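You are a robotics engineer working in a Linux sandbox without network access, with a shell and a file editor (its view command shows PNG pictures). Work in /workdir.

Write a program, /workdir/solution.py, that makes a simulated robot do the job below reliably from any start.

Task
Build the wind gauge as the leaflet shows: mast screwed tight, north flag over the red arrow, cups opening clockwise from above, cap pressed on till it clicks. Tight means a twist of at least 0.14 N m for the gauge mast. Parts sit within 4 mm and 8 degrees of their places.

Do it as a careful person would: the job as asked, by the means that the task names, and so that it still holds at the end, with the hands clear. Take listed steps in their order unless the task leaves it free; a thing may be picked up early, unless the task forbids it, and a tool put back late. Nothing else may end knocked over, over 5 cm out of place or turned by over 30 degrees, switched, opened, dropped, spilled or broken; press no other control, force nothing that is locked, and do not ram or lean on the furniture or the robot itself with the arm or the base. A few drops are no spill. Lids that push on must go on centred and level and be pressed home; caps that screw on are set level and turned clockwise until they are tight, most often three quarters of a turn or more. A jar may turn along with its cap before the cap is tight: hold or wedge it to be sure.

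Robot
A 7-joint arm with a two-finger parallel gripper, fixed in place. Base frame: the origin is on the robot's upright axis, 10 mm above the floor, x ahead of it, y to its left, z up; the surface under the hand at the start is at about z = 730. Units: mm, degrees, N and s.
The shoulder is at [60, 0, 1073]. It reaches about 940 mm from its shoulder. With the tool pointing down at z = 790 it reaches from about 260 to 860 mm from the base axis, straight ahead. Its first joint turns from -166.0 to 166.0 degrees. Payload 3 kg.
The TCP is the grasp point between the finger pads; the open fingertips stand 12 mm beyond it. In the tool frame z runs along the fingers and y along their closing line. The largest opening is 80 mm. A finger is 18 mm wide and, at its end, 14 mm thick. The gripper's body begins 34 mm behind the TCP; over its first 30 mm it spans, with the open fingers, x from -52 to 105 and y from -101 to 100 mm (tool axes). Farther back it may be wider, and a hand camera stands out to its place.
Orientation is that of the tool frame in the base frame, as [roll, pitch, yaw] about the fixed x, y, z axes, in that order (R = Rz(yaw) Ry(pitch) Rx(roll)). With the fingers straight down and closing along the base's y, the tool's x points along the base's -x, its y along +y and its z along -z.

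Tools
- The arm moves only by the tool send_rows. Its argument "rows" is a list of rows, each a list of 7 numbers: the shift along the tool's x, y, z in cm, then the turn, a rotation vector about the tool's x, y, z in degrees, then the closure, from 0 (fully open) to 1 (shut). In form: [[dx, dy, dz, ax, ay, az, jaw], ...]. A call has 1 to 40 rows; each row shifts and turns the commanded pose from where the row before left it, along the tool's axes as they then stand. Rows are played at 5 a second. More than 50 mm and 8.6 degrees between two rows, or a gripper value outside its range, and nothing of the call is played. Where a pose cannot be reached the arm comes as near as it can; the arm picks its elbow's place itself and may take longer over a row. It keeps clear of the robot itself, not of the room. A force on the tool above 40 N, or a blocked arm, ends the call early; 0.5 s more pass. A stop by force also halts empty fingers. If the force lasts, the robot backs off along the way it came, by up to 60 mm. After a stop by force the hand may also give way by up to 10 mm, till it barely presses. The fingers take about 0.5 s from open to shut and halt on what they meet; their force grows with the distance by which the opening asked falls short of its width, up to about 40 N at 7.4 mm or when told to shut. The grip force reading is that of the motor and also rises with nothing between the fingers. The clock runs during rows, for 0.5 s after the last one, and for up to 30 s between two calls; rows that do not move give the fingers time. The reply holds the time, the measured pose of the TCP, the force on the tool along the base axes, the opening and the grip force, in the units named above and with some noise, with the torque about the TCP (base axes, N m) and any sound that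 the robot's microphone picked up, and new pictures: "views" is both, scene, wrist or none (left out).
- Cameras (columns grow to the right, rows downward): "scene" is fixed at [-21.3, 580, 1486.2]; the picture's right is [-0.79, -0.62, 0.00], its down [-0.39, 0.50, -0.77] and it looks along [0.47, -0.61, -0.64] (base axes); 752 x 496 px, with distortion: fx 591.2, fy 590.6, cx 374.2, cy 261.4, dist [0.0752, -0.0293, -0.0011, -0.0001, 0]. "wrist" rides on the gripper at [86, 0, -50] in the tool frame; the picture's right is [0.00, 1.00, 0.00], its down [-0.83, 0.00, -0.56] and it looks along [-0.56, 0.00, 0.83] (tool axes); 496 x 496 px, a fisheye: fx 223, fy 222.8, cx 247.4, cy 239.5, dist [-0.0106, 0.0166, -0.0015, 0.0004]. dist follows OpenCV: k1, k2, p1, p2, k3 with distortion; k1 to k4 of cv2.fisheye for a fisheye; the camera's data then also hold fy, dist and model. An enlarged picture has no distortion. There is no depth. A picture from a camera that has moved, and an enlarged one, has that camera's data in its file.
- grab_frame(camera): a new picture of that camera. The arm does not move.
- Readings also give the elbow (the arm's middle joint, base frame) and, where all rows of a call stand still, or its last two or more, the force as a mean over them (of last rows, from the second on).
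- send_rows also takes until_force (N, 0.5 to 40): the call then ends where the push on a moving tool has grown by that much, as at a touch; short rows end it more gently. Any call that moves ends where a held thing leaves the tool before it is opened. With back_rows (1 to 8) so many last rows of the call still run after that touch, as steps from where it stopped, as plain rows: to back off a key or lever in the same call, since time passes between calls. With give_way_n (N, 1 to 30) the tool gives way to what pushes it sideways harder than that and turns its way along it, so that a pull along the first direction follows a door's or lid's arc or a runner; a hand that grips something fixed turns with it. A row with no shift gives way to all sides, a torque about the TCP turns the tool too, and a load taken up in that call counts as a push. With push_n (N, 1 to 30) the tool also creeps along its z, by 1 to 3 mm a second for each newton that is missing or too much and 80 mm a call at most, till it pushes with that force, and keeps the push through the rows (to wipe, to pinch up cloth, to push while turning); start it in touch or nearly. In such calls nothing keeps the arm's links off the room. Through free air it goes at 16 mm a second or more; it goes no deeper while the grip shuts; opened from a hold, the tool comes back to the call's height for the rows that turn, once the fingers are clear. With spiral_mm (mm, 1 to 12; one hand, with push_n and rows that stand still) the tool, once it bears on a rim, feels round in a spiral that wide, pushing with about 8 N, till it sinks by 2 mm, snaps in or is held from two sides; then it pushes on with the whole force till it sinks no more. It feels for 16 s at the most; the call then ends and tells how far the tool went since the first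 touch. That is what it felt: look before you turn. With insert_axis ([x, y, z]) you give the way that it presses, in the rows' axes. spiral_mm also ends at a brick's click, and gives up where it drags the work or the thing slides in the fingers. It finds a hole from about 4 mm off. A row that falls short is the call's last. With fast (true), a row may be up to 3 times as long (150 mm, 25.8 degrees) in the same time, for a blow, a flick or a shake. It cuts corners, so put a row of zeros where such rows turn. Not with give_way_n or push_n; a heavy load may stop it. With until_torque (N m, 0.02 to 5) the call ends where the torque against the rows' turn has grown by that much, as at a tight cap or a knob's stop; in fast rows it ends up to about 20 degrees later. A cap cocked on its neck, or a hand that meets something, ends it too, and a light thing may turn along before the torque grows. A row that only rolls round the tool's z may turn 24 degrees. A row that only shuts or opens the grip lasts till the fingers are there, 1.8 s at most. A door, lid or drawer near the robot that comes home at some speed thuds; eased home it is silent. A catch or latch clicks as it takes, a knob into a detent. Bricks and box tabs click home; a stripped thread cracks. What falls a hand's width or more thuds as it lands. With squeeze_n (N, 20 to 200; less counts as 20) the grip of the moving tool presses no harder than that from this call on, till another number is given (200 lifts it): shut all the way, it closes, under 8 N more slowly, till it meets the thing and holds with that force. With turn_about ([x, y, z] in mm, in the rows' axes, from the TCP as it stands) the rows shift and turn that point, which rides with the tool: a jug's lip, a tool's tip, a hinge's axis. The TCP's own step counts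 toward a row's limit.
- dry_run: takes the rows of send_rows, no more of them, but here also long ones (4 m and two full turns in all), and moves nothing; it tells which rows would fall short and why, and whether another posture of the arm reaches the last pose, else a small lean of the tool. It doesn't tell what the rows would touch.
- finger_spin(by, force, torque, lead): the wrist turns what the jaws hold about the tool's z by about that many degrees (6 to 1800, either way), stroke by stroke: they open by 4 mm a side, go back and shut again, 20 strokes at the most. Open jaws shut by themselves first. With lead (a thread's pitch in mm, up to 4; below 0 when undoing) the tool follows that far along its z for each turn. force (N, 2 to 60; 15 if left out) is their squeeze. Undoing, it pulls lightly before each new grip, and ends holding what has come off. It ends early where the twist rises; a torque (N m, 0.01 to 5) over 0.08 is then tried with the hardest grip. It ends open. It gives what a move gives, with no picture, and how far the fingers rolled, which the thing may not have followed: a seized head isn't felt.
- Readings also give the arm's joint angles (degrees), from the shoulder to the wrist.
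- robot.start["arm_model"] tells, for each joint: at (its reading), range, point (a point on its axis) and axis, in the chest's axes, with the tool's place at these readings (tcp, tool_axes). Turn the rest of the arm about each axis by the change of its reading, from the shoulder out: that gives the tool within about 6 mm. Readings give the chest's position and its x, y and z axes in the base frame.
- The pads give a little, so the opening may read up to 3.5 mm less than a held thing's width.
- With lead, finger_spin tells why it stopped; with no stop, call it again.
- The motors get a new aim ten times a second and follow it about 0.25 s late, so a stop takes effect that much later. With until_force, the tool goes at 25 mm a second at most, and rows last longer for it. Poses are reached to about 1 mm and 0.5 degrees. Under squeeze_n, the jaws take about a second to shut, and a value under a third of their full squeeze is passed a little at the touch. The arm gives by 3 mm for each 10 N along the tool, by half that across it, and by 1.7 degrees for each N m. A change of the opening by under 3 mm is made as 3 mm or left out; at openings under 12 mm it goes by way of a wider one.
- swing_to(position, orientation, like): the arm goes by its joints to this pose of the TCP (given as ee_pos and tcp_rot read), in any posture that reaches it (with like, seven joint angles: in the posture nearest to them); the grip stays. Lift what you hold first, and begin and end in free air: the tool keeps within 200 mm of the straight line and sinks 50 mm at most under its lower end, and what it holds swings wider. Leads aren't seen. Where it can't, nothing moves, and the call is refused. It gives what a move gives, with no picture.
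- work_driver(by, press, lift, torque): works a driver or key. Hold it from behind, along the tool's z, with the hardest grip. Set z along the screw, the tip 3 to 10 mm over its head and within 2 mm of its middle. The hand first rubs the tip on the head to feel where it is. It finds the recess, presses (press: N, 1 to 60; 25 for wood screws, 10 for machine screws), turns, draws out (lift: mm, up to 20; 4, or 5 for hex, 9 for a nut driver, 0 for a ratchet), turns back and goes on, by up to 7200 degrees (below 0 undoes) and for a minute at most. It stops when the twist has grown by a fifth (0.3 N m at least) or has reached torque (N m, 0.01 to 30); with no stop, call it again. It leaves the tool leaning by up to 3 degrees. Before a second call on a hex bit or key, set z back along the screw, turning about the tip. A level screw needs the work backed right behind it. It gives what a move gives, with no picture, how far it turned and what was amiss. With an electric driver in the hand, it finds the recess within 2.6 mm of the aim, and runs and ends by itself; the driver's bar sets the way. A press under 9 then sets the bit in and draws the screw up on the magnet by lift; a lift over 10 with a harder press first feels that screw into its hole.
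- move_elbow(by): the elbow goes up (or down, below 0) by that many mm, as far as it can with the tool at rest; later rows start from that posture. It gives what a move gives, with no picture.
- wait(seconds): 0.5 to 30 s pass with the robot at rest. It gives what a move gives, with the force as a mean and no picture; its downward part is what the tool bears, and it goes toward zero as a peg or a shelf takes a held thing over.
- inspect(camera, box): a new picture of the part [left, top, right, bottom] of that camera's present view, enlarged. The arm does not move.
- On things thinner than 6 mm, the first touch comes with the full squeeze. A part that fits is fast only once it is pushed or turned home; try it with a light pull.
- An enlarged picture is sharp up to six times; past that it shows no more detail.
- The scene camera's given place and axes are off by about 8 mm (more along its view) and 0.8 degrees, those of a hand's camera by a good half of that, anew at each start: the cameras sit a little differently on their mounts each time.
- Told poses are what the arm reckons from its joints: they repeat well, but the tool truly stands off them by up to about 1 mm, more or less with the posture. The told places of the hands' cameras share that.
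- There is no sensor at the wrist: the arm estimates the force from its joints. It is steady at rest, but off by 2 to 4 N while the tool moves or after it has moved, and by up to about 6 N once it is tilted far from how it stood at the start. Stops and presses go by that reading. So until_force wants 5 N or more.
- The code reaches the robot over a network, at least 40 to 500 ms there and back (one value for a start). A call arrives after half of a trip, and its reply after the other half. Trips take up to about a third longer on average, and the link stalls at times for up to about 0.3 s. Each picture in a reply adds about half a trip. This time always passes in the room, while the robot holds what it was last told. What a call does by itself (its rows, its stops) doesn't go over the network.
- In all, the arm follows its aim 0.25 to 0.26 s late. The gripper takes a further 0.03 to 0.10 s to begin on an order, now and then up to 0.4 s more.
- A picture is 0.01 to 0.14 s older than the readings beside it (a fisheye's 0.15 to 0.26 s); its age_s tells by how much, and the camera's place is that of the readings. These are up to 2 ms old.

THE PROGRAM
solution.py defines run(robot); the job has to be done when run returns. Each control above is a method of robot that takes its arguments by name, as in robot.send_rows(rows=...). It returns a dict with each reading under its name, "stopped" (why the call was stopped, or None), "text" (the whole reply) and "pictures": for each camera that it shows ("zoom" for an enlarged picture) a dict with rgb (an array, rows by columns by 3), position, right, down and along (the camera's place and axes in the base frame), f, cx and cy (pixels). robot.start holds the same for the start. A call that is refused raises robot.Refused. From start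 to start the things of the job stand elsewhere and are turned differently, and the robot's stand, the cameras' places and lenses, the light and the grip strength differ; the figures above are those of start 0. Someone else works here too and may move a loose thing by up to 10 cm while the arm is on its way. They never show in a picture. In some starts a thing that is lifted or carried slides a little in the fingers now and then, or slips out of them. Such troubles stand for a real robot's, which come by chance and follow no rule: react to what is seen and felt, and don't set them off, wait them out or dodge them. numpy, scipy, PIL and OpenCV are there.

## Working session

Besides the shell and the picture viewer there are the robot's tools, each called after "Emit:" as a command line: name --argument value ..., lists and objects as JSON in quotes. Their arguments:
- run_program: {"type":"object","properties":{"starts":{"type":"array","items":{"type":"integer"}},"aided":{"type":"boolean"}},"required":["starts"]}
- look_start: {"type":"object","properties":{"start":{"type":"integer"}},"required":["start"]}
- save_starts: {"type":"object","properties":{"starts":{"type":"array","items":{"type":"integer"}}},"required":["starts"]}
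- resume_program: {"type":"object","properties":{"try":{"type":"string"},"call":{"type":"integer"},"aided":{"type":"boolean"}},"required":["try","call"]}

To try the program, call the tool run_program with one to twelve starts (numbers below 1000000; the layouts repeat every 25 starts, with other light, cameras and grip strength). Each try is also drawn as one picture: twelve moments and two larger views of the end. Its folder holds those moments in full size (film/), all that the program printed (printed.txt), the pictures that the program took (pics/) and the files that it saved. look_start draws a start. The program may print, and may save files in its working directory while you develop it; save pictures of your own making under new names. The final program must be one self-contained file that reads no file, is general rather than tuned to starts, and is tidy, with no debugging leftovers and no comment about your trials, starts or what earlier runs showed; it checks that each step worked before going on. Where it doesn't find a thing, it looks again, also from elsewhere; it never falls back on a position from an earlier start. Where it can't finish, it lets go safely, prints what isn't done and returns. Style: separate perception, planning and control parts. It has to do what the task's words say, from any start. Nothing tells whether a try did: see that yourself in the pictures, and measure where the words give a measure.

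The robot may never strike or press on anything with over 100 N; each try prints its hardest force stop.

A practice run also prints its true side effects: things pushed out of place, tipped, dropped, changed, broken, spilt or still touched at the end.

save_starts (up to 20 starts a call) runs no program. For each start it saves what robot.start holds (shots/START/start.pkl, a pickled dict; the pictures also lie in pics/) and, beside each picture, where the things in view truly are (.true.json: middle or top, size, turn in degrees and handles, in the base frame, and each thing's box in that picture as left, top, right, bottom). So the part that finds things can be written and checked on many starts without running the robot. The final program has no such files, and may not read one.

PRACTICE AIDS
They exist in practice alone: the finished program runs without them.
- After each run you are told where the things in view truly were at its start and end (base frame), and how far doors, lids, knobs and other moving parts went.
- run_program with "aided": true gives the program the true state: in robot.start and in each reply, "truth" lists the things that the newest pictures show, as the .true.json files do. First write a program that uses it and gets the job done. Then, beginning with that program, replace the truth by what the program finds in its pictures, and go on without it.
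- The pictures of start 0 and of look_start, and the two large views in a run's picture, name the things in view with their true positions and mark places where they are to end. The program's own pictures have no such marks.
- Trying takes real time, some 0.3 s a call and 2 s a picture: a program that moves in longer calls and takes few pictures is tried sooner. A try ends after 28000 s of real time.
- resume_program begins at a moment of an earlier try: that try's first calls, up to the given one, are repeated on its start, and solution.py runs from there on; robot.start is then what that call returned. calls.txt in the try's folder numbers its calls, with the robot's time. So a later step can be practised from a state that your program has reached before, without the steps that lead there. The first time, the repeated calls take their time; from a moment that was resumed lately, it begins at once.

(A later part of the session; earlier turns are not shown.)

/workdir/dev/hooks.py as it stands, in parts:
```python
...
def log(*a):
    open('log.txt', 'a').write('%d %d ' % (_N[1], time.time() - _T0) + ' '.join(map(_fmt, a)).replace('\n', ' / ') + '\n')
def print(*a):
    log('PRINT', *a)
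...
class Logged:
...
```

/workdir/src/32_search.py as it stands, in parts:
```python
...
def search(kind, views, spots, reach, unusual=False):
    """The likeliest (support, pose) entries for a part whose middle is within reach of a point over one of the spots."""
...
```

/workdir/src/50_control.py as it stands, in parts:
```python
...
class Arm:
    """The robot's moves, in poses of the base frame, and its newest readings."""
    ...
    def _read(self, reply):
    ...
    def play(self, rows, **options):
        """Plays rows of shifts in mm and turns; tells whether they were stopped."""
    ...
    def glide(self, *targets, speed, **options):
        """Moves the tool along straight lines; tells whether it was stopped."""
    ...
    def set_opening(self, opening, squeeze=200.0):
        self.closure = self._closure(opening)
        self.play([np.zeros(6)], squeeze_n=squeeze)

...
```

```bash
cd /workdir && cat src/52_scout.py src/54_handler.py src/60_job.py dev/hooks.py
```

```text
# =============================================================================
# Control: looking for things
# =============================================================================

BENCH_LEVEL = 745.0


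def find_base(arm, cameras, kinematics):
    """The base's rough pose, from the scene camera or else from the wrist camera swept over the bench."""
    def views():
        yield cameras.scene()
        start = arm.joints
        for swing in (0, 30, 60, -30):
            posture = start + (swing, 0, 0, -15, 0, 15, 0)
            arm.swing(kinematics.tool_at(posture), posture)
            arm.settle()
            yield cameras.wrist(apply(arm.tool, (-50, 0, 330)), 300)
            yield cameras.scene()

    for view in views():
        fits = search(BASE, [view], red_spots(view, BENCH_LEVEL), 55)
        if fits and fits[0][0] > 0.45:
            T = fits[0][1]
            return pose(T[:3, 3]) @ turn("z", heading(T[:3, 0]))
    raise Setback("the base is nowhere to be seen")


class Scout:
    """Moves the wrist camera about and keeps the world up to date."""

    def __init__(self, mover, cameras):
        self.mover, self.cameras = mover, cameras
        self.arm, self.router, self.world = mover.arm, mover.router, mover.router.world
        self.mistaken = []

    def picture(self, point, radius, without=()):
        """A view from where the hand is, in which the hand and the other known things are accounted for."""
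        view = self.cameras.wrist(point, radius)
        view.blockers.append((hand_outline(round(self.arm.opening)), self.arm.tool))
        for shape, T in self.world.bodies(without):
            view.account_for(shape, T)
        return view

    def sights(self, point, pitch, bearing=0.0, loose=False):
        """Lines of sight near the one that leans by pitch, toward a bearing counted from the arm's; with their costs."""
        outward = heading(point - self.router.kinematics.shoulder)

        def sight(lean, way):
            return (turn("z", outward + way) @ turn("y", -lean))[:3, 2] * -1

        wanted = sight(pitch, bearing)
        others = [sight(lean, way) for lean in range(12, 65, 12) for way in range(0, 360, 30)]
        return [(s, angle_between(s, wanted) / 12) for s in [wanted] + others if loose or angle_between(s, wanted) < 35]

    def look(self, point, radius, distance, sights, without=()):
        """A view of the ball about the point along one of the sights, or None if the arm reaches none."""
        self.mover.withdraw()
        for farther in (1, 1.2):
            postures = self.router.viewpoints(point, distance * farther, sights, self.cameras.mount, self.arm.joints, self.mover.load)
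            for posture in itertools.islice(postures, 4):
                with contextlib.suppress(NoWay):
                    self.mover.travel(posture)
                    self.arm.settle()
                    return self.picture(point, radius, without)
        return None

    def views_of(self, part, T, pitch, radius, count, without=()):
        """Views of a part at this pose from well apart, in which little hides it."""
        shape = part.kind.shape
        point, marks = apply(T, shape.middle), apply(T, thinned(shape.skin, 30))
        others = [(other, inverse(P)) for other, P in self.world.bodies((part,))
                  if np.linalg.norm((apply(P, other.middle) - point)[:2]) < 250 and apply(P, other.corners)[:, 2].max() > point[2] + 8]

        def hidden_share(sight):
            hidden = [other.hides(apply(back, point - 300 * sight), apply(back, marks)) for other, back in others]
            return np.any(hidden, axis=0).mean()

        sights = [(s, abs(angle_between(s, -UP) - pitch) / 15 + 5 * hidden_share(s)) for s, _ in self.sights(point, pitch, loose=True)]
        views = []
        for _ in range(count):
            view = self.look(point, radius, 290, sorted(sights, key=lambda s: s[1])[:36], (part, *without))
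            if view is not None:
                views.append(view)
                sights = [(s, cost) for s, cost in sights if angle_between(s, point - view.eye) > 27]
        return views

    def measure_base(self):
        """Finds the base's exact pose and, with it, how the wrist camera truly sits."""
        point = apply(self.world.base, (0, 0, 30))
        view = self.look(point, 150, 400, self.sights(point, 20))
        fits = search(BASE, [self._bare(view)], [self.world.base[:3, 3]], 70) if view else []
        if not fits or fits[0][0] < LIKELY:
            raise Setback("the base is not where the first look showed it")
        self.world.base = pose(fits[0][1][:3, 3]) @ turn("z", heading(fits[0][1][:3, 0]))
        point = apply(self.world.base, (0, 0, 30))
        views = [self.look(point, 92, 300, self.sights(point, pitch, bearing))
                 for pitch, bearing in ((45, 0), (42, 70), (25, 140), (25, -140), (42, -70))]
        views = [self._bare(view) for view in views if view]
        self.cameras.error, self.world.base = calibrate(views, self.world.base)
        show("base", views, BASE.shape, self.world.base, to_vector(self.cameras.error))  # dev
        if len(views) < 3 or edge_support(BASE.shape, self.world.base, views) < 0.4:
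            raise Setback("the views of the base don't agree")

    @staticmethod
    def _bare(view):
        """The view with only the hand accounted for."""
        del view.blockers[1:]
        return view

    def measure_leaflet(self):
        point = apply(self.world.base, (0, 260, 100))
        view = self.look(point, 300, 480, self.sights(point, 45))
        self.world.leaflet = view and locate_leaflet(view, self.world.base)
        show("leaflet", [view], LEAFLET.shape, self.world.leaflet)  # dev

    def _plausible(self, part):
        """A test of whether the part can be at a pose: on the bench, in nothing else, and not where it was sought in vain."""
        shape, others = part.kind.shape, self.world.bodies((part,))

        def test(T):
            points = apply(T, thinned(shape.skin, 100))
            lowest = apply(T, shape.corners)[:, 2].min() - self.world.base[2, 3]
            return (TABLE_LEVEL - 12 < lowest < 90
                    and all(np.mean(other.distance(apply(inverse(P), points)) < -1.5) < 0.3 for other, P in others)
                    and not any(kind is part.kind and np.linalg.norm(spot - apply(T, shape.middle)) < 15
                                for kind, spot in self.mistaken))

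        return test

    def _take_stock(self, parts, views, spots):
        """Finds the parts in wide views, one after the other."""
        last_poses = [[] if part.pose is None else [part.pose] for part in parts]
        for part in parts:
            part.pose = None
        for part, last in zip(parts, last_poses):
            guesses = homes(part.kind, self.world.base) + last
            score, T = locate(part.kind, views, guesses, spots, 38, self._plausible(part))
            log("stock", part.kind.name, round(score, 2), T)  # dev
            if score > LIKELY:
                part.pose = T
                for view in views:
                    view.account_for(part.kind.shape, T)
        show_all("stock", views, self.world)  # dev

    def survey(self, pitch=0):
        """Looks over the whole bench for all the loose parts."""
        loose = [part for part in self.world.parts if not part.mounted and part is not self.mover.part]
        points = apply(self.world.base, [(x, -25, 10) for x in range(-380, 381, 190)])
        views = [self.look(point, 235, 430, self.sights(point, pitch), loose) for point in points[::-1]]
        spots = apply(self.world.base, [(x, y, 0) for x in range(-560, 561, 70) for y in range(-225, 200, 70)])
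        self._take_stock(loose, [view for view in views if view], spots)

    def look_around(self, point):
        """Looks for the loose parts near a point, and for those that are lost."""
        loose = [part for part in self.world.parts if not part.mounted and part is not self.mover.part
                 and (part.pose is None or np.linalg.norm((part.middle - point)[:2]) < 130)]
        point = np.r_[point[:2], self.world.base[2, 3]]
        view = self.look(point, 190, 400, self.sights(point, 0), loose)
        if view:
            self._take_stock(loose, [view], point + [(x, y, 0) for x in range(-105, 106, 70) for y in range(-105, 106, 70)])

    def examine(self, part):
        """Measures a loose part from near by; tells whether it is where it was thought to be."""
        views = self.views_of(part, part.pose, 25, max(70, part.kind.shape.radius + 20), 2)
        spot = np.r_[part.middle[:2], self.world.base[2, 3]]
        score, T = locate(part.kind, views, [part.pose], [spot], 30, self._plausible(part))
        show("examine " + part.kind.name, views, part.kind.shape, T, score)  # dev
        part.pose = T if score > SURE - 0.08 else None
        return part.pose is not None

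    def pin_down(self, part):
        """Makes sure of a loose part's pose, looking ever more widely for it."""
        last = None if part.pose is None else part.middle
        if last is not None and self.examine(part):
            return
        searches = [functools.partial(self.look_around, last)] * (last is not None)
        for widen in searches + [self.survey, functools.partial(self.survey, 30)]:
            widen()
            if part.pose is not None:
                spot = part.middle
                if self.examine(part):
                    return
                self.mistaken.append((part.kind, spot))
        self.mistaken.clear()
        raise Setback(f"the {part.kind.name} is nowhere to be seen")


# =============================================================================
# Control: taking parts and putting them in place
# =============================================================================

@dataclass
class Seat:
    """Where a part goes: its possible poses in its carrier's frame, and how far it slides in on its way there.

    A carrier of None stands for the base. drops are the heights above the seat at which the part may be let go.
    """
    carrier: Part
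    poses: list
    depth: float
    drops: tuple = (0,)


class Handler:
    """The hand's skills."""
    HEADROOM = 12.0

    def __init__(self, mover, scout, planner):
        self.mover, self.scout, self.planner = mover, scout, planner
        self.arm, self.world = mover.arm, scout.world

    def frame_of(self, carrier):
        return self.world.base if carrier is None else carrier.pose

    def goals(self, part, seat):
        return [Goal(shift(z=drop) @ self.frame_of(seat.carrier) @ T @ twin, seat.depth - drop + self.HEADROOM, drop / 20)
                for T in seat.poses for twin in part.kind.twins() for drop in seat.drops]

    def pick(self, part, transfer):
        """Takes the part and lifts it clear."""
        arm, grip, shape = self.arm, transfer.grip, part.kind.shape
        arm.set_opening(grip.opening)
        self.mover.hover(transfer.way_in)
        arm.settle()
        view = self.scout.picture((part.pose @ grip.tool)[:3, 3], min(shape.radius + 25, 60), (part,))
        T = fit_pose(shape, part.pose, [view], (3, 2, 1.2, 0.7), (2, 2, 0.3, 0.2, 0.2, 2))
        show("hover " + part.kind.name, [view], shape, T, support(shape, T, [view]), to_vector(inverse(part.pose) @ T))  # dev
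        if support(shape, T, [view]) < LIKELY - 0.05:
            raise Setback(f"the {part.kind.name} is no longer where it lay")
        part.pose = T
        self._lower_onto(part, T @ grip.tool)
        arm.set_opening(0, grip.hold.squeeze)
        log("shut", arm.opening, grip.hold.width, to_vector(inverse(T @ grip.tool) @ arm.tool))  # dev
        if not self._holds(grip.hold):
            arm.set_opening(grip.opening)
            raise Setback(f"the jaws missed the {part.kind.name}")
        self.mover.part, self.mover.held, part.pose = part, centred(inverse(arm.tool) @ T, grip.hold), None
        if arm.feel(shift(z=30) @ arm.tool, force=30):
            raise Setback(f"the {part.kind.name} is stuck")
        self.check_hold(part, grip)

    def _lower_onto(self, part, tool):
        """Lowers the open hand to the grip; where the fingertips have to go down to the tray, until they touch it."""
        arm, out = self.arm, way_out(tool)
        is_low = Load(arm.opening).clearance(self.world.obstacles((part,)), shift(*-2 * out) @ tool, 1.0) < 0
        if not arm.feel(shift(*4 * out) @ tool) and arm.feel(shift(*-2.5 * is_low * out) @ tool, speed=6, force=6):
            log("touched", to_vector(inverse(tool) @ arm.tool), arm.force)  # dev
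        if (arm.tool[:3, 3] - tool[:3, 3]) @ out > 3:
            raise Setback(f"the fingers met something above the {part.kind.name}")

    def _holds(self, hold):
        return hold.width - 4 < self.arm.opening < hold.width + 2.5

    def check_hold(self, part, grip):
        """Measures how the part lies in the hand, and returns the view in which it did."""
        arm, shape = self.arm, part.kind.shape
        arm.settle()
        point = (arm.tool @ self.mover.held)[:3, 3]
        view = self.scout.picture(0.7 * point + 0.3 * arm.tool[:3, 3], 35 + 0.45 * np.linalg.norm(self.mover.held[:3, 3]))
        score, held = locate_held(part.kind, self.mover.held, arm.tool, view)
        show("held " + part.kind.name, [view], shape, arm.tool @ held, score, to_vector(held @ inverse(self.mover.held)), arm.opening)  # dev
        if not self._holds(grip.hold) or score < LIKELY - 0.1:
            raise Setback(f"the {part.kind.name} has slipped")
        self.mover.held = held
        return view

    def carry(self, part, grip, goals):
        """Brings the held part over one of the goals, and returns that goal."""
        transfers = self.planner.placements(part, [replace(grip, tool=inverse(self.mover.held))], goals)
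        for transfer in transfers[:10]:
            way = self.planner.way_to_place(part, transfer)
            if way:
                with contextlib.suppress(NoWay):
                    self.mover.hover(way)
                    return transfer.goal
        raise Setback(f"the {part.kind.name} can't be brought to its place in this grip")

    def release(self, grip):
        """Opens the jaws and draws the fingers off the part."""
        arm, part = self.arm, self.mover.part
        part.pose = arm.tool @ self.mover.held
        self.mover.part = self.mover.held = None
        arm.set_opening(release_opening(grip.hold))
        arm.feel(shift(*25 * way_out(arm.tool)) @ arm.tool, force=15)

    def park(self, part, grip, goals):
        """Lays the held part down on the tray."""
        goal = self.carry(part, grip, goals)
        self.arm.feel(goal.pose @ inverse(self.mover.held), speed=15, force=6)
        self.release(grip)

    def sight_carrier(self, seat, view):
        """Corrects the carrier's pose by the view from the hand's place over the seat."""
        carrier, frame = seat.carrier, self.frame_of(seat.carrier)
        kind = BASE if carrier is None else carrier.kind
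        freedom = (0.4, 0.4, 0.2, 0.7, 0.7, 3) if kind in (BOOM, ROTOR) else (0.6, 0.6, 0.2, 0.01, 0.01, 0.3)
        view.blockers = [(shape, T) for shape, T in view.blockers if shape is not kind.shape]
        view.blockers.append((self.mover.part.kind.shape, self.arm.tool @ self.mover.held))
        T = fit_pose(kind.shape, frame, [view], (2, 1.2, 0.7, 0.5), freedom)
        show("carrier " + kind.name, [view], kind.shape, T, edge_support(kind.shape, T, [view]), to_vector(inverse(frame) @ T))  # dev
        return T if edge_support(kind.shape, T, [view]) > LIKELY else frame

    def insert(self, part, grip, seat):
        """Puts the held part into its seat."""
        arm = self.arm
        goal = self.carry(part, grip, self.goals(part, seat))
        view = self.check_hold(part, grip)
        target = self.sight_carrier(seat, view) @ inverse(self.frame_of(seat.carrier)) @ goal.pose @ inverse(self.mover.held)
        depth = goal.lift - self.HEADROOM
        for height in (6, 3.5, 1.5):
            arm.feel(shift(z=depth + height) @ target, speed=12)
            log("align", (arm.tool - target)[:3, 3], gap(arm.tool, target)[1], arm.force)  # dev
        arm.feel(shift(z=max(depth - 8, -1.5)) @ target, speed=6, force=6)
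        log("enter", (arm.tool - target)[:3, 3], arm.force, arm.stopped)  # dev
        if arm.stopped:
            arm.play([np.zeros(6)] * 5, push_n=8, spiral_mm=3, insert_axis=(-arm.tool[2, :3]).tolist())
            log("spiral", (arm.tool - target)[:3, 3], arm.force, arm.text[:400])  # dev
        left = (arm.tool - target)[2, 3]
        while left > 0:
            left = max(left - 30, -1.5)
            arm.feel(shift(z=left) @ target, speed=10 if left < 0 else 25, force=10)
            log("down", (arm.tool - target)[:3, 3], arm.force, arm.stopped)  # dev
            if arm.stopped:
                break
        self.check_hold(part, grip)
        log("seated", to_vector(inverse(goal.pose) @ arm.tool @ self.mover.held))  # dev


def centred(held, hold):
    """A part's pose in the hand once the closing pads have squared it up."""
    frame = held @ hold.frame
    normal = frame[:3, 1] * np.sign(frame[1, 1])
    squared = from_vector(np.r_[0, 0, 0, np.degrees(np.cross(normal, (0, 1, 0)))]) @ frame
    return shift(y=-squared[1, 3]) @ squared @ inverse(hold.frame)


# =============================================================================
# The job
# =============================================================================

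class Job:
    ATTEMPTS = 4

    def __init__(self, robot):
        self.arm = Arm(robot)
        cameras, kinematics = Cameras(robot, self.arm), Kinematics(robot.start)
        self.world = World(find_base(self.arm, cameras, kinematics))
        router = Router(kinematics, self.world)
        self.mover, self.planner = Mover(self.arm, router), Planner(router)
        self.scout = Scout(self.mover, cameras)
        self.handler = Handler(self.mover, self.scout, self.planner)

    def mount(self, part, seat):
        for _ in range(self.ATTEMPTS):
            transfer = None
            try:
                self.scout.pin_down(part)
                grips, goals = self.planner.picks(part), self.handler.goals(part, seat)
                transfer = self.planner.direct(part, grips, goals)
                if transfer is None:
                    transfer = self.planner.staged(part, grips, goals)
                    log("PLAN staged", part.kind.name, len(grips), describe(part, transfer))  # dev
                    if transfer is None:
                        return
                    self.handler.pick(part, transfer)
                    self.handler.park(part, transfer.grip, self.planner.parking_goals([transfer.goal.pose], [0]))
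                    continue
                log("PLAN direct", part.kind.name, len(grips), describe(part, transfer))  # dev
                self.handler.pick(part, transfer)
                self.handler.insert(part, transfer.grip, seat)
                if part.kind is MAST:
                    for _ in range(3):
                        self.arm.spin(by=1800, lead=1.25, torque=0.2)
                        log("spin", self.arm.text, (inverse(self.world.base) @ self.arm.tool @ self.mover.held)[:3, 3])  # dev
                self.handler.release(transfer.grip)
                T = min((g.pose for g in goals if g.cost == 0), key=lambda P: gap(P, part.pose)[1])
                part.pose = T
                views = self.scout.views_of(part, T, 45, max(50, part.kind.shape.radius + 15), 2)
                score, part.pose = refine(part.kind.shape, T, views)
                show("VERIFY " + part.kind.name, views, part.kind.shape, part.pose, score, to_vector(inverse(T) @ part.pose))  # dev
                part.mounted = True
                return
            except Setback as setback:
                print("SETBACK", setback)
                if self.mover.part:
                    self.handler.release(transfer.grip)

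    def build(self):
        world = self.world
        self.scout.measure_base()
        self.scout.measure_leaflet()
        self.scout.survey()
        cross, mast = world.part(CROSS), world.part(MAST)
        self.mount(cross, Seat(None, [shift(z=BOSS_TOP)], SQUARE_TOP - BOSS_TOP))
        self.mount(mast, Seat(None, [shift(z=SQUARE_TOP)], STUD_TOP - SQUARE_TOP))
        for k in (0, 2, 3, 1):
            self.mount(world.part(FLAGS[k]), Seat(None, [turn("z", -90 * k) @ shift(CROSS_REACH, 0, BOSS_TOP + ARM_HEIGHT)], TENON))


def run(robot):
    robot = Logged(robot)  # dev
    Job(robot).build()


import os, pickle, time, builtins
np.set_printoptions(suppress=True, precision=2, linewidth=200)
_T0 = time.time(); _N = [0, 0]
def _fmt(a):
    if isinstance(a, np.ndarray) and a.shape == (4, 4): a = to_vector(a).round()
    if isinstance(a, np.ndarray): return '[' + ' '.join('%g' % round(float(x), 1) for x in a.ravel()) + ']'
    return '%.2f' % a if isinstance(a, float) else str(a)
def log(*a):
    open('log.txt', 'a').write('%d %d ' % (_N[1], time.time() - _T0) + ' '.join(map(_fmt, a)).replace('\n', ' / ') + '\n')
def print(*a):
    log('PRINT', *a)
def _draw(view, items, text):
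    im = view.rgb.copy()
    for shape, T in items:
        i = visible_edges(shape, T, view)
        for p in view.project(apply(T, shape.edge[i])): cv2.circle(im, tuple((p * 8).round().astype(int).tolist()), 6, (0, 255, 255), -1, cv2.LINE_AA, 3)
    cv2.putText(im, text, (3, 22), 0, .7, (0, 0, 0), 4); cv2.putText(im, text, (3, 22), 0, .7, (255, 255, 0), 2)
    return im
def _shape_id(shape):
    for k in KINDS + [BASE, LEAFLET]:
        if k.shape is shape: return k.name
    for j, (s, _) in enumerate(FITTINGS):
        if s is shape: return j
    return ('hand', round(shape.solids[0].corners[:, 1].min() * 2))
def _save(name, views, items, extra):
    os.makedirs('ov', exist_ok=True); _N[0] += 1
    log('#%d' % _N[0], name, *extra)
    views = [v for v in views if v]
    for j, v in enumerate(views):
        cv2.imwrite('ov/%03d_%d.jpg' % (_N[0], j), _draw(v, items, '%d %s' % (_N[0], name))[..., ::-1])
    pickle.dump(dict(name=name, items=[(_shape_id(s), T) for s, T in items], views=[dict(call=_CALL[id(v.rgb)], f=v.f, centre=v.centre, told=v.told, camera=v.camera, blockers=[(_shape_id(s), T) for s, T in v.blockers]) for v in views]), open('ov/%03d.pkl' % _N[0], 'wb'))
def show(name, views, shape, T, *extra):
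    _save(name, views, [] if T is None else [(shape, T)], extra)
def show_all(name, views, world):
    _save(name, views, [(p.kind.shape, p.pose) for p in world.parts if p.pose is not None], ())
def dump(world, *extra):
    os.makedirs('ov', exist_ok=True)
    pickle.dump((world.base, world.leaflet, [(p.pose, p.mounted) for p in world.parts], extra), open('ov/w%04d.pkl' % _N[1], 'wb'))
def describe(part, t):
    if t is None: return None
    a = part.pose @ t.grip.tool; b = t.goal.pose @ t.grip.tool
    return 'h%d c%.1f %+d>%+d' % ([h is t.grip.hold for h in part.kind.holds].index(True), t.cost, angle_between(a[:3, 2], -UP) * np.sign(a[2, 0]), angle_between(b[:3, 2], -UP) * np.sign(b[2, 0])) + ' tcp' + _fmt(t.grip.tool[:3, 3])
_CALL = {}
class Logged:
    def __init__(s, robot): s._r = robot; s.start = robot.start; s.Refused = robot.Refused
    def __getattr__(s, name):
        def call(**k):
            try: r = getattr(s._r, name)(**k)
            except s._r.Refused as e:
                log('REFUSED', name, e, np.array(k.get('like', []))); raise
            _N[1] += 1
            if 'zoom' in r.get('pictures', {}): _CALL[id(r['pictures']['zoom']['rgb'])] = _N[1]
            kk = {a: (len(b), _fmt(np.sum(b, 0)[:6] * [10, 10, 10, 1, 1, 1])) if a == 'rows' else _fmt(np.array(b)) if isinstance(b, list) else b for a, b in k.items()}
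            open('io.txt', 'a').write('%d %s %s -> %s\n' % (_N[1], name, kk, r['text'].replace('\n', ' / ')))
            if 'sound' in r['text'].lower() or 'heard' in r['text'].lower(): log('SOUND', [l for l in r['text'].split('\n') if 'sound' in l.lower() or 'heard' in l.lower()])
            return r
        return call
```

```bash
cd /workdir && ls runs/011_start11 && cat runs/011_start11/printed.txt | head -30; cut -c1-900 runs/011_start11/io.txt | sed -n '98,110p'
```

```text
calls.txt
film
film.png
io.txt
log.txt
ov
pics
printed.txt
solution.py
98 inspect {'camera': 'wrist', 'box': '[132 103 374 344]'} -> 1.57 times; it has an f, cx and cy of its own
99 send_rows {'rows': (3, '[0.7 -0 5.7 0.1 -0.2 0]'), 'until_force': 9} -> t: 174.8 / ee_pos: [479.5, 387.1, 980.5] / tcp_rot: [-179.5, 0.0, 150.9] / force: [-0.3, 0.2, -2.0] / torque: [0.02, -0.34, 0.1] / opening: 7.4 / gripper_force: 36.1 / joint angles: [42.2, 10.0, 0.5, 119.6, -0.4, 50.8, 72.1] / elbow: [160.1, 92.0, 1370.0] / joints allow a turn about the tool's z of: [50.0, -280.0] / chest position: [-0.0, -0.1, 1072.9] / chest axes: [[1.0, 0.0, 0.0], [0.0, 1.0, 0.0], [0.0, 0.0, 1.0]]
100 send_rows {'rows': (2, '[-0.5 0.2 2.4 -0.4 -0.1 0]'), 'until_force': 9} -> t: 176.0 / ee_pos: [479.3, 387.2, 978.8] / tcp_rot: [179.8, 0.4, 150.9] / force: [-0.2, -0.5, -1.6] / torque: [0.1, -0.17, 0.13] / opening: 7.4 / gripper_force: 35.7 / joint angles: [42.3, 9.8, 0.5, 120.4, -0.5, 49.5, 72.2] / elbow: [160.1, 92.0, 1370.0] / joints allow a turn about the tool's z of: [50.0, -280.0] / chest position: [-0.0, -0.1, 1072.9] / chest axes: [[1.0, 0.0, 0.0], [0.0, 1.0, 0.0], [0.0, 0.0, 1.0]]
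101 send_rows {'rows': (2, '[-0.7 0.2 2.7 0.3 0.3 0]'), 'until_force': 9} -> t: 177.3 / ee_pos: [480.6, 386.7, 975.0] / tcp_rot: [-180.0, -0.1, 150.9] / force: [-0.5, -0.7, -1.5] / torque: [0.03, -0.18, 0.15] / opening: 7.4 / gripper_force: 36.3 / joint angles: [42.0, 10.4, 0.6, 120.1, 0.0, 49.6, 71.7] / elbow: [161.9, 92.9, 1369.0] / joints allow a turn about the tool's z of: [50.0, -280.0] / chest position: [-0.0, -0.1, 1072.9] / chest axes: [[1.0, 0.0, 0.0], [0.0, 1.0, 0.0], [0.0, 0.0, 1.0]]
102 send_rows {'rows': (8, '[0.7 -0 8.4 0.1 -0.2 0]'), 'until_force': 6} -> t: 179.5 / ee_pos: [480.5, 386.5, 970.4] / tcp_rot: [-179.7, 0.1, 150.9] / force: [1.4, -1.9, -0.5] / torque: [0.21, -0.2, -0.09] / opening: 7.4 / gripper_force: 35.7 / joint angles: [42.1, 10.8, 0.5, 120.3, -0.4, 49.1, 72.0] / elbow: [164.1, 95.0, 1367.8] / joints allow a turn about the tool's z of: [50.0, -320.0] / chest position: [-0.0, -0.2, 1072.9] / chest axes: [[1.0, 0.0, 0.0], [0.0, 1.0, 0.0001], [0.0, -0.0001, 1.0]] / stopped in row 7: the force on the tool changed by as much as was asked; the commanded pose now lies on the row's line, as far along as the tool got
103 send_rows {'rows': (5, '[0 0 0 0 0 0]'), 'push_n': 8, 'spiral_mm': 3, 'insert_axis': '[0 0 1]'} -> t: 196.9 / ee_pos: [480.4, 386.8, 970.3] / tcp_rot: [-179.7, -0.4, 153.2] / force: [-6.0, -0.7, 8.3] / mean force: [0.37, -1.06, 6.4] / torque: [0.02, -0.38, 0.42] / opening: 7.4 / gripper_force: 35.8 / joint angles: [41.1, 11.0, 1.5, 120.0, 0.0, 49.4, 69.4] / elbow: [165.2, 94.9, 1367.1] / joints allow a turn about the tool's z of: [50.0, -310.0] / the tool went since the first touch: [-0.2, 0.2, -0.1] / chest position: [-0.3, -0.2, 1072.9] / chest axes: [[1.0, 0.0, 0.0003], [0.0, 1.0, 0.0001], [-0.0003, -0.0001, 1.0]]
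104 send_rows {'rows': (4, '[0.5 0 7.3 -0.2 -0.5 2.3]'), 'until_force': 10} -> t: 198.5 / ee_pos: [480.4, 386.8, 970.2] / tcp_rot: [-179.9, 0.0, 151.0] / force: [-3.3, -1.5, 0.8] / torque: [0.09, -0.18, 0.1] / opening: 7.4 / gripper_force: 36.4 / joint angles: [41.3, 10.8, 1.3, 120.3, -0.4, 49.0, 71.8] / elbow: [164.1, 94.0, 1368.2] / joints allow a turn about the tool's z of: [50.0, -290.0] / chest position: [-0.1, -0.2, 1072.9] / chest axes: [[1.0, 0.0, 0.0001], [0.0, 1.0, 0.0001], [-0.0001, -0.0001, 1.0]] / stopped in row 4: the force on the tool changed by as much as was asked; the commanded pose now lies on the row's line, as far along as the tool got
105 wait {'seconds': 0.5} -> t: 199.9 / ee_pos: [480.5, 386.7, 970.2] / tcp_rot: [-179.6, 0.0, 150.6] / force: [-4.7, 0.7, 0.8] / mean force: [-4.6, 0.01, 1.02] / torque: [0.17, -0.03, 0.06] / opening: 7.4 / gripper_force: 36.0 / joint angles: [41.4, 10.9, 1.3, 120.2, -0.4, 49.3, 72.3] / elbow: [164.9, 95.0, 1368.1] / chest position: [-0.1, -0.1, 1072.9] / chest axes: [[1.0, 0.0, 0.0001], [0.0, 1.0, 0.0], [-0.0001, 0.0, 1.0]]
106 inspect {'camera': 'wrist', 'box': '[132 102 374 344]'} -> 1.56 times; it has an f, cx and cy of its own
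107 finger_spin {'by': 1800, 'lead': 1.25, 'torque': 0.2} -> t: 267.1 / ee_pos: [480.5, 386.1, 965.9] / tcp_rot: [-180.0, -0.1, 118.8] / force: [0.5, -0.3, 0.1] / mean force: [0.49, -0.39, 0.12] / torque: [0.02, -0.02, 0.19] / opening: 14.4 / gripper_force: 0.2 / joint angles: [34.5, 11.2, 8.3, 120.7, -2.0, 48.2, 105.1] / elbow: [170.2, 90.1, 1367.1] / chest position: [-0.0, -0.1, 1072.9] / chest axes: [[1.0, 0.0, 0.0], [0.0, 1.0, 0.0], [0.0, 0.0, 1.0]] / fingers rolled: 1110.0 / strokes: 7
108 finger_spin {'by': 1800, 'lead': 1.25, 'torque': 0.2} -> t: 309.6 / ee_pos: [480.4, 386.5, 963.9] / tcp_rot: [180.0, 0.5, -89.4] / force: [0.0, 0.6, -0.2] / mean force: [-0.11, 0.71, -0.42] / torque: [-0.07, -0.17, 0.14] / opening: 14.4 / gripper_force: 0.0 / joint angles: [19.1, 12.2, 24.0, 121.0, -6.2, 47.7, -43.8] / elbow: [182.0, 78.0, 1366.1] / chest position: [-0.0, -0.1, 1072.9] / chest axes: [[1.0, 0.0, 0.0], [0.0, 1.0, 0.0], [0.0, 0.0, 1.0]] / fingers rolled: 380.0 / strokes: 5 / stopped: the twist at the wrist rose to the torque asked for
109 finger_spin {'by': 1800, 'lead': 1.25, 'torque': 0.2} -> t: 374.1 / ee_pos: [483.7, 385.5, 963.8] / tcp_rot: [-179.9, -0.3, 129.5] / force: [0.2, 0.4, -1.4] / mean force: [-0.13, -0.36, -1.64] / torque: [0.07, -0.05, 0.11] / opening: 14.6 / gripper_force: 0.1 / joint angles: [31.8, 11.8, 10.7, 120.3, -2.6, 48.2, 94.5] / elbow: [174.0, 88.9, 1366.1] / chest position: [-0.0, -0.1, 1072.9] / chest axes: [[1.0, 0.0, 0.0], [0.0, 1.0, 0.0], [0.0, 0.0, 1.0]] / fingers rolled: 861.0 / strokes: 7
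110 send_rows {'rows': (1, '[0 0 0 0 0 0]'), 'squeeze_n': 200.0} -> t: 375.2 / ee_pos: [483.7, 385.5, 963.9] / tcp_rot: [-179.9, -0.3, 129.5] / force: [0.2, 0.2, -1.5] / mean force: [0.18, 0.3, -1.42] / torque: [0.08, -0.06, 0.1] / opening: 14.6 / gripper_force: 0.0 / joint angles: [31.8, 11.8, 10.7, 120.3, -2.6, 48.2, 94.5] / elbow: [174.0, 88.9, 1366.1] / joints allow a turn about the tool's z of: [20.0, -340.0] / chest position: [-0.0, -0.1, 1072.9] / chest axes: [[1.0, 0.0, 0.0], [0.0, 1.0, 0.0], [0.0, 0.0, 1.0]]
```

```bash
cd /workdir && cat dev/lib.py dev/plantest.py dev/build.sh dev/mont.py
```

```text
import os;os.environ["OPENBLAS_NUM_THREADS"]="1"
import sys,glob,pickle,time,json,os
for f in sorted(glob.glob('/workdir/src/*.py')): exec(compile(open(f).read(),f,'exec'))
np.set_printoptions(suppress=True,precision=2,linewidth=160)
def data(s):
    return pickle.load(open(sorted(glob.glob(f'/workdir/runs/*_start{s}/data.pkl'))[-1],'rb'))
SETS=[0,2,3,7,8,11,13,14,17,20,23,24]
def things(s):
    seen={}
    for c in ['scene','wrist']:
        for t in json.load(open(f'/workdir/shots/{s%25}/pics/000_{c}.true.json'))['things']:
            seen[(t['name'],tuple(t['centre']))]=t
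    return [seen[k] for k in sorted(seen)]
def draw(view,items,scale=1,text=None):
    im=cv2.resize(view.rgb,None,fx=scale,fy=scale,interpolation=cv2.INTER_CUBIC).copy()
    for shape,T in items:
        i=visible_edges(shape,T,view)
        for p in (view.project(apply(T,shape.edge[i]))+.5)*scale-.5: cv2.circle(im,tuple((p*8).round().astype(int).tolist()),5,(0,255,255),-1,cv2.LINE_AA,3)
    if text: cv2.putText(im,text,(3,22),0,.75,(0,0,0),4);cv2.putText(im,text,(3,22),0,.75,(255,255,0),2)
    return im
def mont(ims,cols,S,out='/workdir/pics/a.png'):
    H=int(S*max(i.shape[0]/max(i.shape[:2]) for i in ims))+1
    W=np.zeros((H*((len(ims)+cols-1)//cols),S*cols,3),'u1')
    for i,im in enumerate(ims):
        f=S/max(im.shape[:2]);im=cv2.resize(im,None,fx=f,fy=f,interpolation=cv2.INTER_AREA)[:H,:S]
        W[i//cols*H:i//cols*H+im.shape[0],i%cols*S:i%cols*S+im.shape[1]]=im
    cv2.imwrite(out,W[...,::-1])
def calibrated(s):
    d=data(s);f=f'/tmp/cal{s}.pkl'
    if not os.path.exists(f):
        vs=[View(d[k],camera_pose(d[k])) for k in d if k.startswith('cal')]
        E,B=calibrate(vs,d['B']@from_vector([3,-2,2,0,0,1]));pickle.dump((E,B),open(f,'wb'))
        print(s,to_vector(E),to_vector(inverse(d['B'])@B),np.array([edge_support(BASE.shape,B,[v]) for v in vs]))
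    E,B=pickle.load(open(f,'rb'))
    return d,{k:View(z,camera_pose(z)@E) for k,z in d.items() if isinstance(z,dict) and 'rgb' in z},B
cv2.setNumThreads(1)
def kind_of(n): return [k for k in KINDS if k.name==n][0]
def err(kind,T,T0):
    M=shift(*kind.shape.middle) if kind.period==360 else shift(z=kind.shape.middle[2])
    return min((gap(T@S@M,T0@M) for S in kind.twins(2)),key=lambda g:g[1])
def scene_view(c):
    u,v=np.meshgrid(np.arange(752.),np.arange(496.));f=c['f']
    px=lens_pixels(c,np.c_[(u.ravel()-c['cx']),(v.ravel()-c['cy']),u.ravel()*0+f]).reshape(496,752,2)
    return View(dict(c,rgb=sample(c['rgb'],px)),camera_pose(c))
def start(s): return pickle.load(open(f'/workdir/shots/{s%25}/start.pkl','rb'))
def true_base(s):
    m=[t for t in things(s) if t['name']=='gauge mast'][0]
    return shift(*m['centre'][:2],m['foot_top_z'][0])@turn('z',m['yaw'])@shift(-100,150)
exec(open('/workdir/dev/lib.py').read())
truth=pickle.load(open('/workdir/dev/truth.pkl','rb'))
from multiprocessing import Pool
def desc(part,t,B):
    a=part.pose@t.grip.tool;b=t.goal.pose@t.grip.tool
    return 'h%d c%.1f %+d>%+d'%([h is t.grip.hold for h in part.kind.holds].index(True),t.cost,angle_between(a[:3,2],-UP)*np.sign(a[2,0]),angle_between(b[:3,2],-UP)*np.sign(b[2,0]))
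def job(s):
    d,V,B=calibrated(s);K=Kinematics(d['start']);W=World(B);left=list(truth[s]);W.leaflet=B@shift(0,200,-9)
    for p in W.parts:
        i=[e[0] for e in left].index(p.kind.name);p.pose=left.pop(i)[1]
    R=Router(K,W);P=Planner(R);out=[];t0=time.time()
    def on(kind,z,top): return [Goal(B@shift(z=z)@S,top-z+12) for S in kind.twins()]
    def slots(kind,Ts): return [Goal(T@S,25) for T in Ts for S in kind.twins()]
    cups=[p for p in W.parts if p.kind is CUP]
    steps=[(W.part(CROSS),on(CROSS,BOSS_TOP,STUD_TOP)),(W.part(MAST),on(MAST,64,STUD_TOP))]
    steps+=[(W.part(FLAGS[k]),slots(FLAGS[k],[B@turn('z',-90*k)@shift(75,0,64.2)])) for k in (0,2,3,1)]
    steps+=[(W.part(BEARING),[replace(g,cost=h/20) for h in range(0,50,8) for g in on(BEARING,BEARING_LEVEL+h,MAST_TOP)]),(W.part(BOOM),on(BOOM,BOOM_LEVEL,MAST_TOP))]
    steps+=[(W.part(k),slots(k,[B@turn('z',a)@shift(65,0,BOOM_LEVEL+14)])) for k,a in((POINTER,180),(TAIL,0))]
    steps+=[(W.part(SLEEVE),on(SLEEVE,SLEEVE_LEVEL,MAST_TOP)),(W.part(ROTOR),[replace(g,pose=g.pose@turn('z',90)) for g in on(ROTOR,ROTOR_LEVEL,MAST_TOP)])]
    steps+=[(c,slots(CUP,[B@turn('z',a)@shift(70,0,ROTOR_LEVEL+14)])) for c,a in zip(cups,(330,90,210))]
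    steps+=[(W.part(CAP),on(CAP,CAP_LEVEL+3,MAST_TOP))]
    for part,goals in steps:
        t=time.time();g=P.picks(part);tr=P.direct(part,g,goals);o='%s[%d]'%(part.kind.name.split()[0 if 'flag' in part.kind.name else -1][:3],len(g))
        if tr: o+=' '+desc(part,tr,B)+('z%d'%(tr.goal.cost*20) if part.kind is BEARING else '')
        elif g:
            tr=P.staged(part,g,goals);o+=' STAGE '+(desc(part,tr,B) if tr else 'NONE')
        out.append(o+('(%.0fs)'%(time.time()-t) if time.time()-t>3 else ''));part.pose=goals[0].pose
    print(s,' | '.join(out),'%.0fs'%(time.time()-t0),flush=True)
Pool(2).map(job,[int(a) for a in sys.argv[1:]] or SETS,1)
#!/bin/bash
# build.sh [final | extra dev file]
cd /workdir
if [ "$1" = final ]; then cat src/*.py | grep -v '# dev$' > solution.py; else cat src/*.py dev/hooks.py $1 > solution.py; fi
python3 -m py_compile solution.py
import sys
from PIL import Image, ImageDraw
out,cols,size=sys.argv[1],int(sys.argv[2]),int(sys.argv[3]); fs=sys.argv[4:]
ims=[Image.open(f).convert('RGB') for f in fs]
ims=[i.resize((size,int(size*i.height/i.width)),Image.LANCZOS) for i in ims]
h=max(i.height for i in ims)
W=Image.new('RGB',(cols*size,h*((len(ims)+cols-1)//cols)))
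for k,i in enumerate(ims):
    ImageDraw.Draw(i).text((3,3),fs[k].split('/')[-1][:-4],fill=(255,255,0))
    W.paste(i,((k%cols)*size,(k//cols)*h))
W.save(out)
```

```bash
cd /workdir && cat > dev/x_screw.py <<'EOF'

def run(robot):
    robot = Logged(robot)
    arm = Arm(robot)
    arm.closure = 1.0
    def tr(tag):
        r = robot.send_rows(rows=[[0]*6+[arm.closure]]*3, views='wrist')
        arm._read(r)
        m = [t for t in r['truth'] if t['name']=='gauge mast'] if isinstance(r['truth'], list) else r['truth']
        log(tag, arm.tool[:3,3], arm.joints[6], arm.force, r['torque'], arm.opening, r['gripper_force'], m)
    tr('start')
    home = arm.tool.copy()
    for stroke in range(7):
        arm.set_opening(16)
        back = arm.joints[6] + 190
        arm.play([[0,0,0,0,0,-back/14]]*14)
        T = arm.tool.copy(); T[:2,3] = home[:2,3]
        arm.glide(T, speed=10)
        arm.set_opening(0)
        tr('shut')
        for k in range(4):
            arm.play([[0,0,0,0,0,12]]*6, until_torque=0.3)
            st = arm.stopped
            tr('roll %s' % st)
EOF
dev/build.sh dev/x_screw.py
```

```text
(no output)
```

Emit:
resume_program --try "011_start11" --call 105 --aided true

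```text
start 11: the program ran to its end; ended at 378 s after 92 calls; force stops 0; side effects: gauge mast is still touched; picture: runs/012_start11/film.png
truly, at the start (base frame, mm): compass cross middle [189.0, 634.0, 760.0], turned 140.0 degrees; north flag middle [660.0, -17.0, 759.0], turned 153.0 degrees; east flag middle [537.0, 515.0, 771.0], turned 136.0 degrees; south flag middle [677.0, 72.0, 759.0], turned 19.0 degrees; west flag middle [607.0, 111.0, 759.0], turned 24.0 degrees; brass bearing middle [333.0, 296.0, 758.0], turned 60.0 degrees; vane boom middle [112.0, 476.0, 762.0], turned 132.0 degrees; spacer sleeve middle [387.0, 349.0, 782.0], turned 146.0 degrees; three-armed rotor middle [334.0, 484.0, 762.0], turned 150.0 degrees; vane tail middle [547.0, 120.0, 785.0], turned -44.0 degrees; vane pointer middle [627.0, 42.0, 782.0], turned -44.0 degrees; wind cup middle [649.0, 302.0, 795.0], turned -44.0 degrees; wind cup middle [512.0, 69.0, 764.0], turned 9.0 degrees; wind cup middle [778.0, 100.0, 764.0], turned -55.0 degrees; gauge mast middle [448.0, 209.0, 835.0], turned -44.0 degrees; mast cap middle [383.0, 275.0, 763.0], turned 69.0 degrees
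truly, at the end (base frame, mm): compass cross middle [480.0, 387.0, 810.0], turned 136.0 degrees; north flag middle [660.0, -17.0, 759.0], turned 153.0 degrees; east flag middle [537.0, 515.0, 771.0], turned 136.0 degrees; south flag middle [677.0, 72.0, 759.0], turned 19.0 degrees; west flag middle [607.0, 111.0, 759.0], turned 24.0 degrees; brass bearing middle [334.0, 296.0, 758.0], turned 60.0 degrees; vane boom middle [112.0, 476.0, 762.0], turned 132.0 degrees; spacer sleeve middle [387.0, 349.0, 782.0], turned 146.0 degrees; three-armed rotor middle [334.0, 484.0, 762.0], turned 150.0 degrees; vane tail middle [547.0, 120.0, 785.0], turned -44.0 degrees; vane pointer middle [628.0, 42.0, 782.0], turned -44.0 degrees; wind cup middle [650.0, 303.0, 795.0], turned -44.0 degrees; wind cup middle [513.0, 69.0, 764.0], turned 9.0 degrees; wind cup middle [778.0, 100.0, 764.0], turned -55.0 degrees; gauge mast middle [480.0, 386.0, 899.0], turned -106.0 degrees; mast cap middle [383.0, 275.0, 763.0], turned 69.0 degrees
```

```bash
cd /workdir && head -1 runs/012_start11/log.txt; python3 - <<'EOF'
import re
for l in open('/workdir/runs/012_start11/log.txt'):
    a=l.split("[{")[0]; m=re.search(r"'centre': (\[.*?\])",l); y=re.search(r"'yaw': ([-\d.]+)",l); f=re.search(r"'foot_top_z': (\[.*?\])",l)
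    print(a[:170], m and m.group(1), y and y.group(1), f and f.group(1))
EOF
```

```text
1 179 start [480.5 386.3 969.8] 72.30 [-4.3 0.6 0.9] [0.16, -0.04, 0.07] 7.40 35.70 [{'name': 'gauge mast', 'centre': [480.0, 387.0, 904.0], 'size': [20.0, 20.0, 164.0], 'yaw': -104.0, 'tilt': 0, 'foot_top_z': [822.0, 987.0]}]
1 179 start [480.5 386.3 969.8] 72.30 [-4.3 0.6 0.9] [0.16, -0.04, 0.07] 7.40 35.70  [480.0, 387.0, 904.0] -104.0 [822.0, 987.0]
6 193 shut [480.4 386.6 969.5] -184.90 [-1.3 1.5 -0.7] [0.11, -0.21, 0.12] 7.70 36.50  [480.0, 387.0, 904.0] -105.0 [822.0, 987.0]
8 203 roll None [480.3 386.4 969.2] -114.20 [0.2 -1.4 -1.2] [0.15, 0.07, 0.22] 7.70 35.80  [480.0, 387.0, 904.0] -177.0 [822.0, 986.0]
10 212 roll None [480.3 386 969] -43.30 [-4 1.7 0.1] [0.0, -0.3, 0.33] 7.70 36.10  [480.0, 387.0, 904.0] 110.0 [822.0, 986.0]
12 223 roll None [480.2 386.6 968.8] 27.70 [-3.6 -0.4 -0.8] [0.23, -0.35, 0.31] 7.70 35.60  [480.0, 387.0, 904.0] 38.0 [821.0, 986.0]
14 234 roll None [480.4 387 968.6] 98.10 [-3.2 0.1 0.2] [0.15, -0.21, 0.15] 7.70 36.10  [480.0, 387.0, 903.0] -34.0 [821.0, 986.0]
19 245 shut [480.3 386.2 969.3] -184.80 [-1.5 0.8 -1.2] [0.04, 0.1, -0.07] 7.70 35.80  [480.0, 386.0, 903.0] -34.0 [821.0, 986.0]
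21 254 roll stopped in row 3: the torque grew by the amount asked; the commanded pose is now the measured one [480.2 386.3 969.2] -160.20 [0.4 0.2 -0.2] [0.12, -0.13, 0.2 [480.0, 386.0, 903.0] -59.0 [821.0, 986.0]
23 264 roll None [480.2 386.6 968.8] -89.40 [0.6 -0.6 -1.5] [0.11, 0.06, 0.03] 7.70 36.40  [480.0, 387.0, 903.0] -131.0 [821.0, 985.0]
25 276 roll None [480.4 386.6 968.6] -18.30 [1.2 -0.5 -0.1] [0.19, -0.02, -0.03] 7.70 35.50  [480.0, 386.0, 903.0] 157.0 [821.0, 985.0]
27 293 roll None [480.5 386.5 968.4] 52.30 [1.4 0.7 -2.6] [-0.04, 0.01, 0.18] 7.70 36.10  [480.0, 387.0, 903.0] 86.0 [820.0, 985.0]
32 306 shut [480.4 386.4 969.1] -185.50 [0.3 -0.3 -0.1] [0.05, -0.01, 0.36] 7.70 36.20  [480.0, 387.0, 903.0] 86.0 [820.0, 985.0]
34 317 roll None [480.4 386.4 968.9] -115.00 [1.2 -0.5 -1] [0.24, 0.21, 0.09] 7.70 36.10  [480.0, 387.0, 902.0] 14.0 [820.0, 985.0]
36 329 roll None [480.5 386.3 968.6] -44.30 [0.4 0.1 0.4] [-0.06, 0.02, 0.12] 7.70 36.20  [480.0, 386.0, 902.0] -58.0 [820.0, 984.0]
38 343 roll None [480.1 386.5 968.1] 26.90 [0.1 0.2 -3.1] [-0.01, -0.03, 0.31] 7.70 35.60  [480.0, 387.0, 902.0] -130.0 [820.0, 984.0]
40 354 roll None [480.2 386.5 967.9] 98.00 [-0.6 -0.8 -4.4] [-0.04, -0.1, 0.25] 7.70 36.40  [480.0, 387.0, 902.0] 158.0 [819.0, 984.0]
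45 368 shut [480.1 386.4 969.4] -185.40 [0.2 0.1 -0.4] [0.19, -0.06, -0.05] 7.40 36.00  [480.0, 386.0, 902.0] 158.0 [819.0, 984.0]
47 380 roll stopped in row 3: the torque grew by the amount asked; the commanded pose is now the measured one [480 386.5 969.3] -161.40 [-0.1 -0.1 -1.8] [0.2, -0.18, 0.16 [480.0, 386.0, 902.0] 134.0 [819.0, 984.0]
49 393 roll None [480 386.7 969] -90.70 [1.5 -0.3 -0.4] [-0.14, -0.19, 0.18] 7.40 35.90  [480.0, 386.0, 901.0] 62.0 [819.0, 983.0]
51 405 roll None [480.3 386.7 968.8] -19.90 [0 -0.9 -0.4] [0.36, -0.1, 0.01] 7.40 36.20  [480.0, 386.0, 901.0] -10.0 [819.0, 983.0]
53 422 roll None [480.4 386.5 968.5] 51.10 [1.2 -0.4 -3.3] [-0.1, 0.09, 0.21] 7.40 35.70  [480.0, 386.0, 901.0] -82.0 [819.0, 983.0]
58 436 shut [480.1 386.2 968.9] -185.90 [0 -0.2 -0.8] [0.04, -0.09, 0.29] 7.40 35.70  [480.0, 386.0, 901.0] -82.0 [819.0, 983.0]
60 449 roll None [480.1 386.5 968.7] -115.30 [0.1 -1.7 -3.5] [0.16, -0.13, 0.15] 7.40 35.30  [480.0, 386.0, 901.0] -154.0 [818.0, 983.0]
62 462 roll None [480.3 386.7 968.5] -44.50 [-0.2 -0.2 -3] [0.21, -0.04, 0.1] 7.40 35.70  [480.0, 386.0, 900.0] 135.0 [818.0, 982.0]
64 475 roll None [480.5 386.5 968.3] 26.50 [-0.7 -0.9 -4] [-0.08, -0.09, 0.31] 7.40 35.70  [480.0, 386.0, 900.0] 63.0 [818.0, 982.0]
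66 487 roll None [480.4 386.2 968.1] 97.50 [-0.1 -1.5 -3.9] [0.23, -0.1, 0.07] 7.40 35.80  [480.0, 386.0, 900.0] -9.0 [818.0, 982.0]
71 500 shut [480.2 386.3 969.6] -185.00 [1.4 -1.5 -0.4] [0.17, 0.06, 0.25] 7.70 36.00  [480.0, 386.0, 900.0] -9.0 [818.0, 982.0]
73 513 roll None [480.2 386.4 969.4] -114.40 [0.7 0.1 -0.1] [0.07, 0.03, 0.07] 7.70 36.50  [480.0, 386.0, 900.0] -81.0 [817.0, 982.0]
75 523 roll stopped in row 3: the torque grew by the amount asked; the commanded pose is now the measured one [480.8 386 969.4] -86.60 [0.9 -0.5 -0.6] [-0.03, -0.12, 0.12 [480.0, 386.0, 899.0] -99.0 [817.0, 982.0]
77 536 roll stopped in row 5: the torque grew by the amount asked; the commanded pose is now the measured one [480.4 386.1 969.5] -41.70 [1 -2.8 -1.2] [0.25, -0.16, 0.14] [480.0, 386.0, 899.0] -105.0 [817.0, 982.0]
79 549 roll stopped in row 6: the torque grew by the amount asked; the commanded pose is now the measured one [480.1 386.3 969.4] 21.00 [1.9 -0.5 -0.8] [0.07, 0.24, 0.35] [480.0, 386.0, 899.0] -106.0 [817.0, 982.0]
84 562 shut [480.3 386.4 969.1] -185.70 [-0.3 -0.3 0.3] [0.06, -0.13, 0.2] 7.70 36.30  [480.0, 386.0, 899.0] -106.0 [817.0, 982.0]
86 575 roll None [480.9 386.2 969] -115.10 [2.5 -1.1 0.4] [0.13, -0.05, 0.42] 7.70 36.00  [480.0, 386.0, 899.0] -106.0 [817.0, 982.0]
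88 586 roll None [480.5 385.2 969.1] -44.40 [-0.9 -2.4 -0.1] [-0.02, 0.0, 0.08] 7.70 35.70  [480.0, 386.0, 899.0] -106.0 [817.0, 982.0]
90 596 roll stopped in row 4: the torque grew by the amount asked; the commanded pose is now the measured one [480.8 386.9 969.2] -11.00 [2.2 1 -0.5] [0.0, 0.04, 0.05] 7. [480.0, 386.0, 899.0] -106.0 [817.0, 982.0]
92 605 roll stopped in row 2: the torque grew by the amount asked; the commanded pose is now the measured one [480.6 386.5 969.2] -5.70 [1.1 -0.9 0] [0.1, -0.09, -0.04] 7 [480.0, 386.0, 899.0] -106.0 [817.0, 982.0]
```

```bash
cd /workdir && cat > dev/x_screw.py <<'EOF'

def run(robot):
    robot = Logged(robot)
    arm = Arm(robot)
    arm.closure = 1.0
    def tq(tag, n=40, s=0.5):
        t = np.array([robot.wait(seconds=s)['torque'] for _ in range(n)])
        log(tag, 'mean %.3f sd %.3f first %.3f last %.3f' % (t[:,2].mean(), t[:,2].std(), t[:n//2,2].mean(), t[n//2:,2].mean()), arm.joints[6])
    arm.play([[0,0,0,0,0,4]]*5)
    tq('held')
    tq('held long', 15, 3)
    arm.set_opening(16)
    tq('open')
    arm.set_opening(0)
    tq('shut')
    t=[]
    for k in range(40):
        arm.play([[0,0,0,0,0,2]]); t.append(arm.torque[2])
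    log('creep %.3f %.3f' % (np.mean(t[5:]), np.std(t[5:])))
    tq('held')
    arm.set_opening(16)
    tq('open')
    arm.play([[0,0,0,0,0,-8]]*12)
    tq('open back')
    t=[]
    for k in range(40):
        arm.play([[0,0,0,0,0,2]]); t.append(arm.torque[2])
    log('creep open %.3f %.3f' % (np.mean(t[5:]), np.std(t[5:])))
EOF
dev/build.sh dev/x_screw.py
```

```text
(no output)
```

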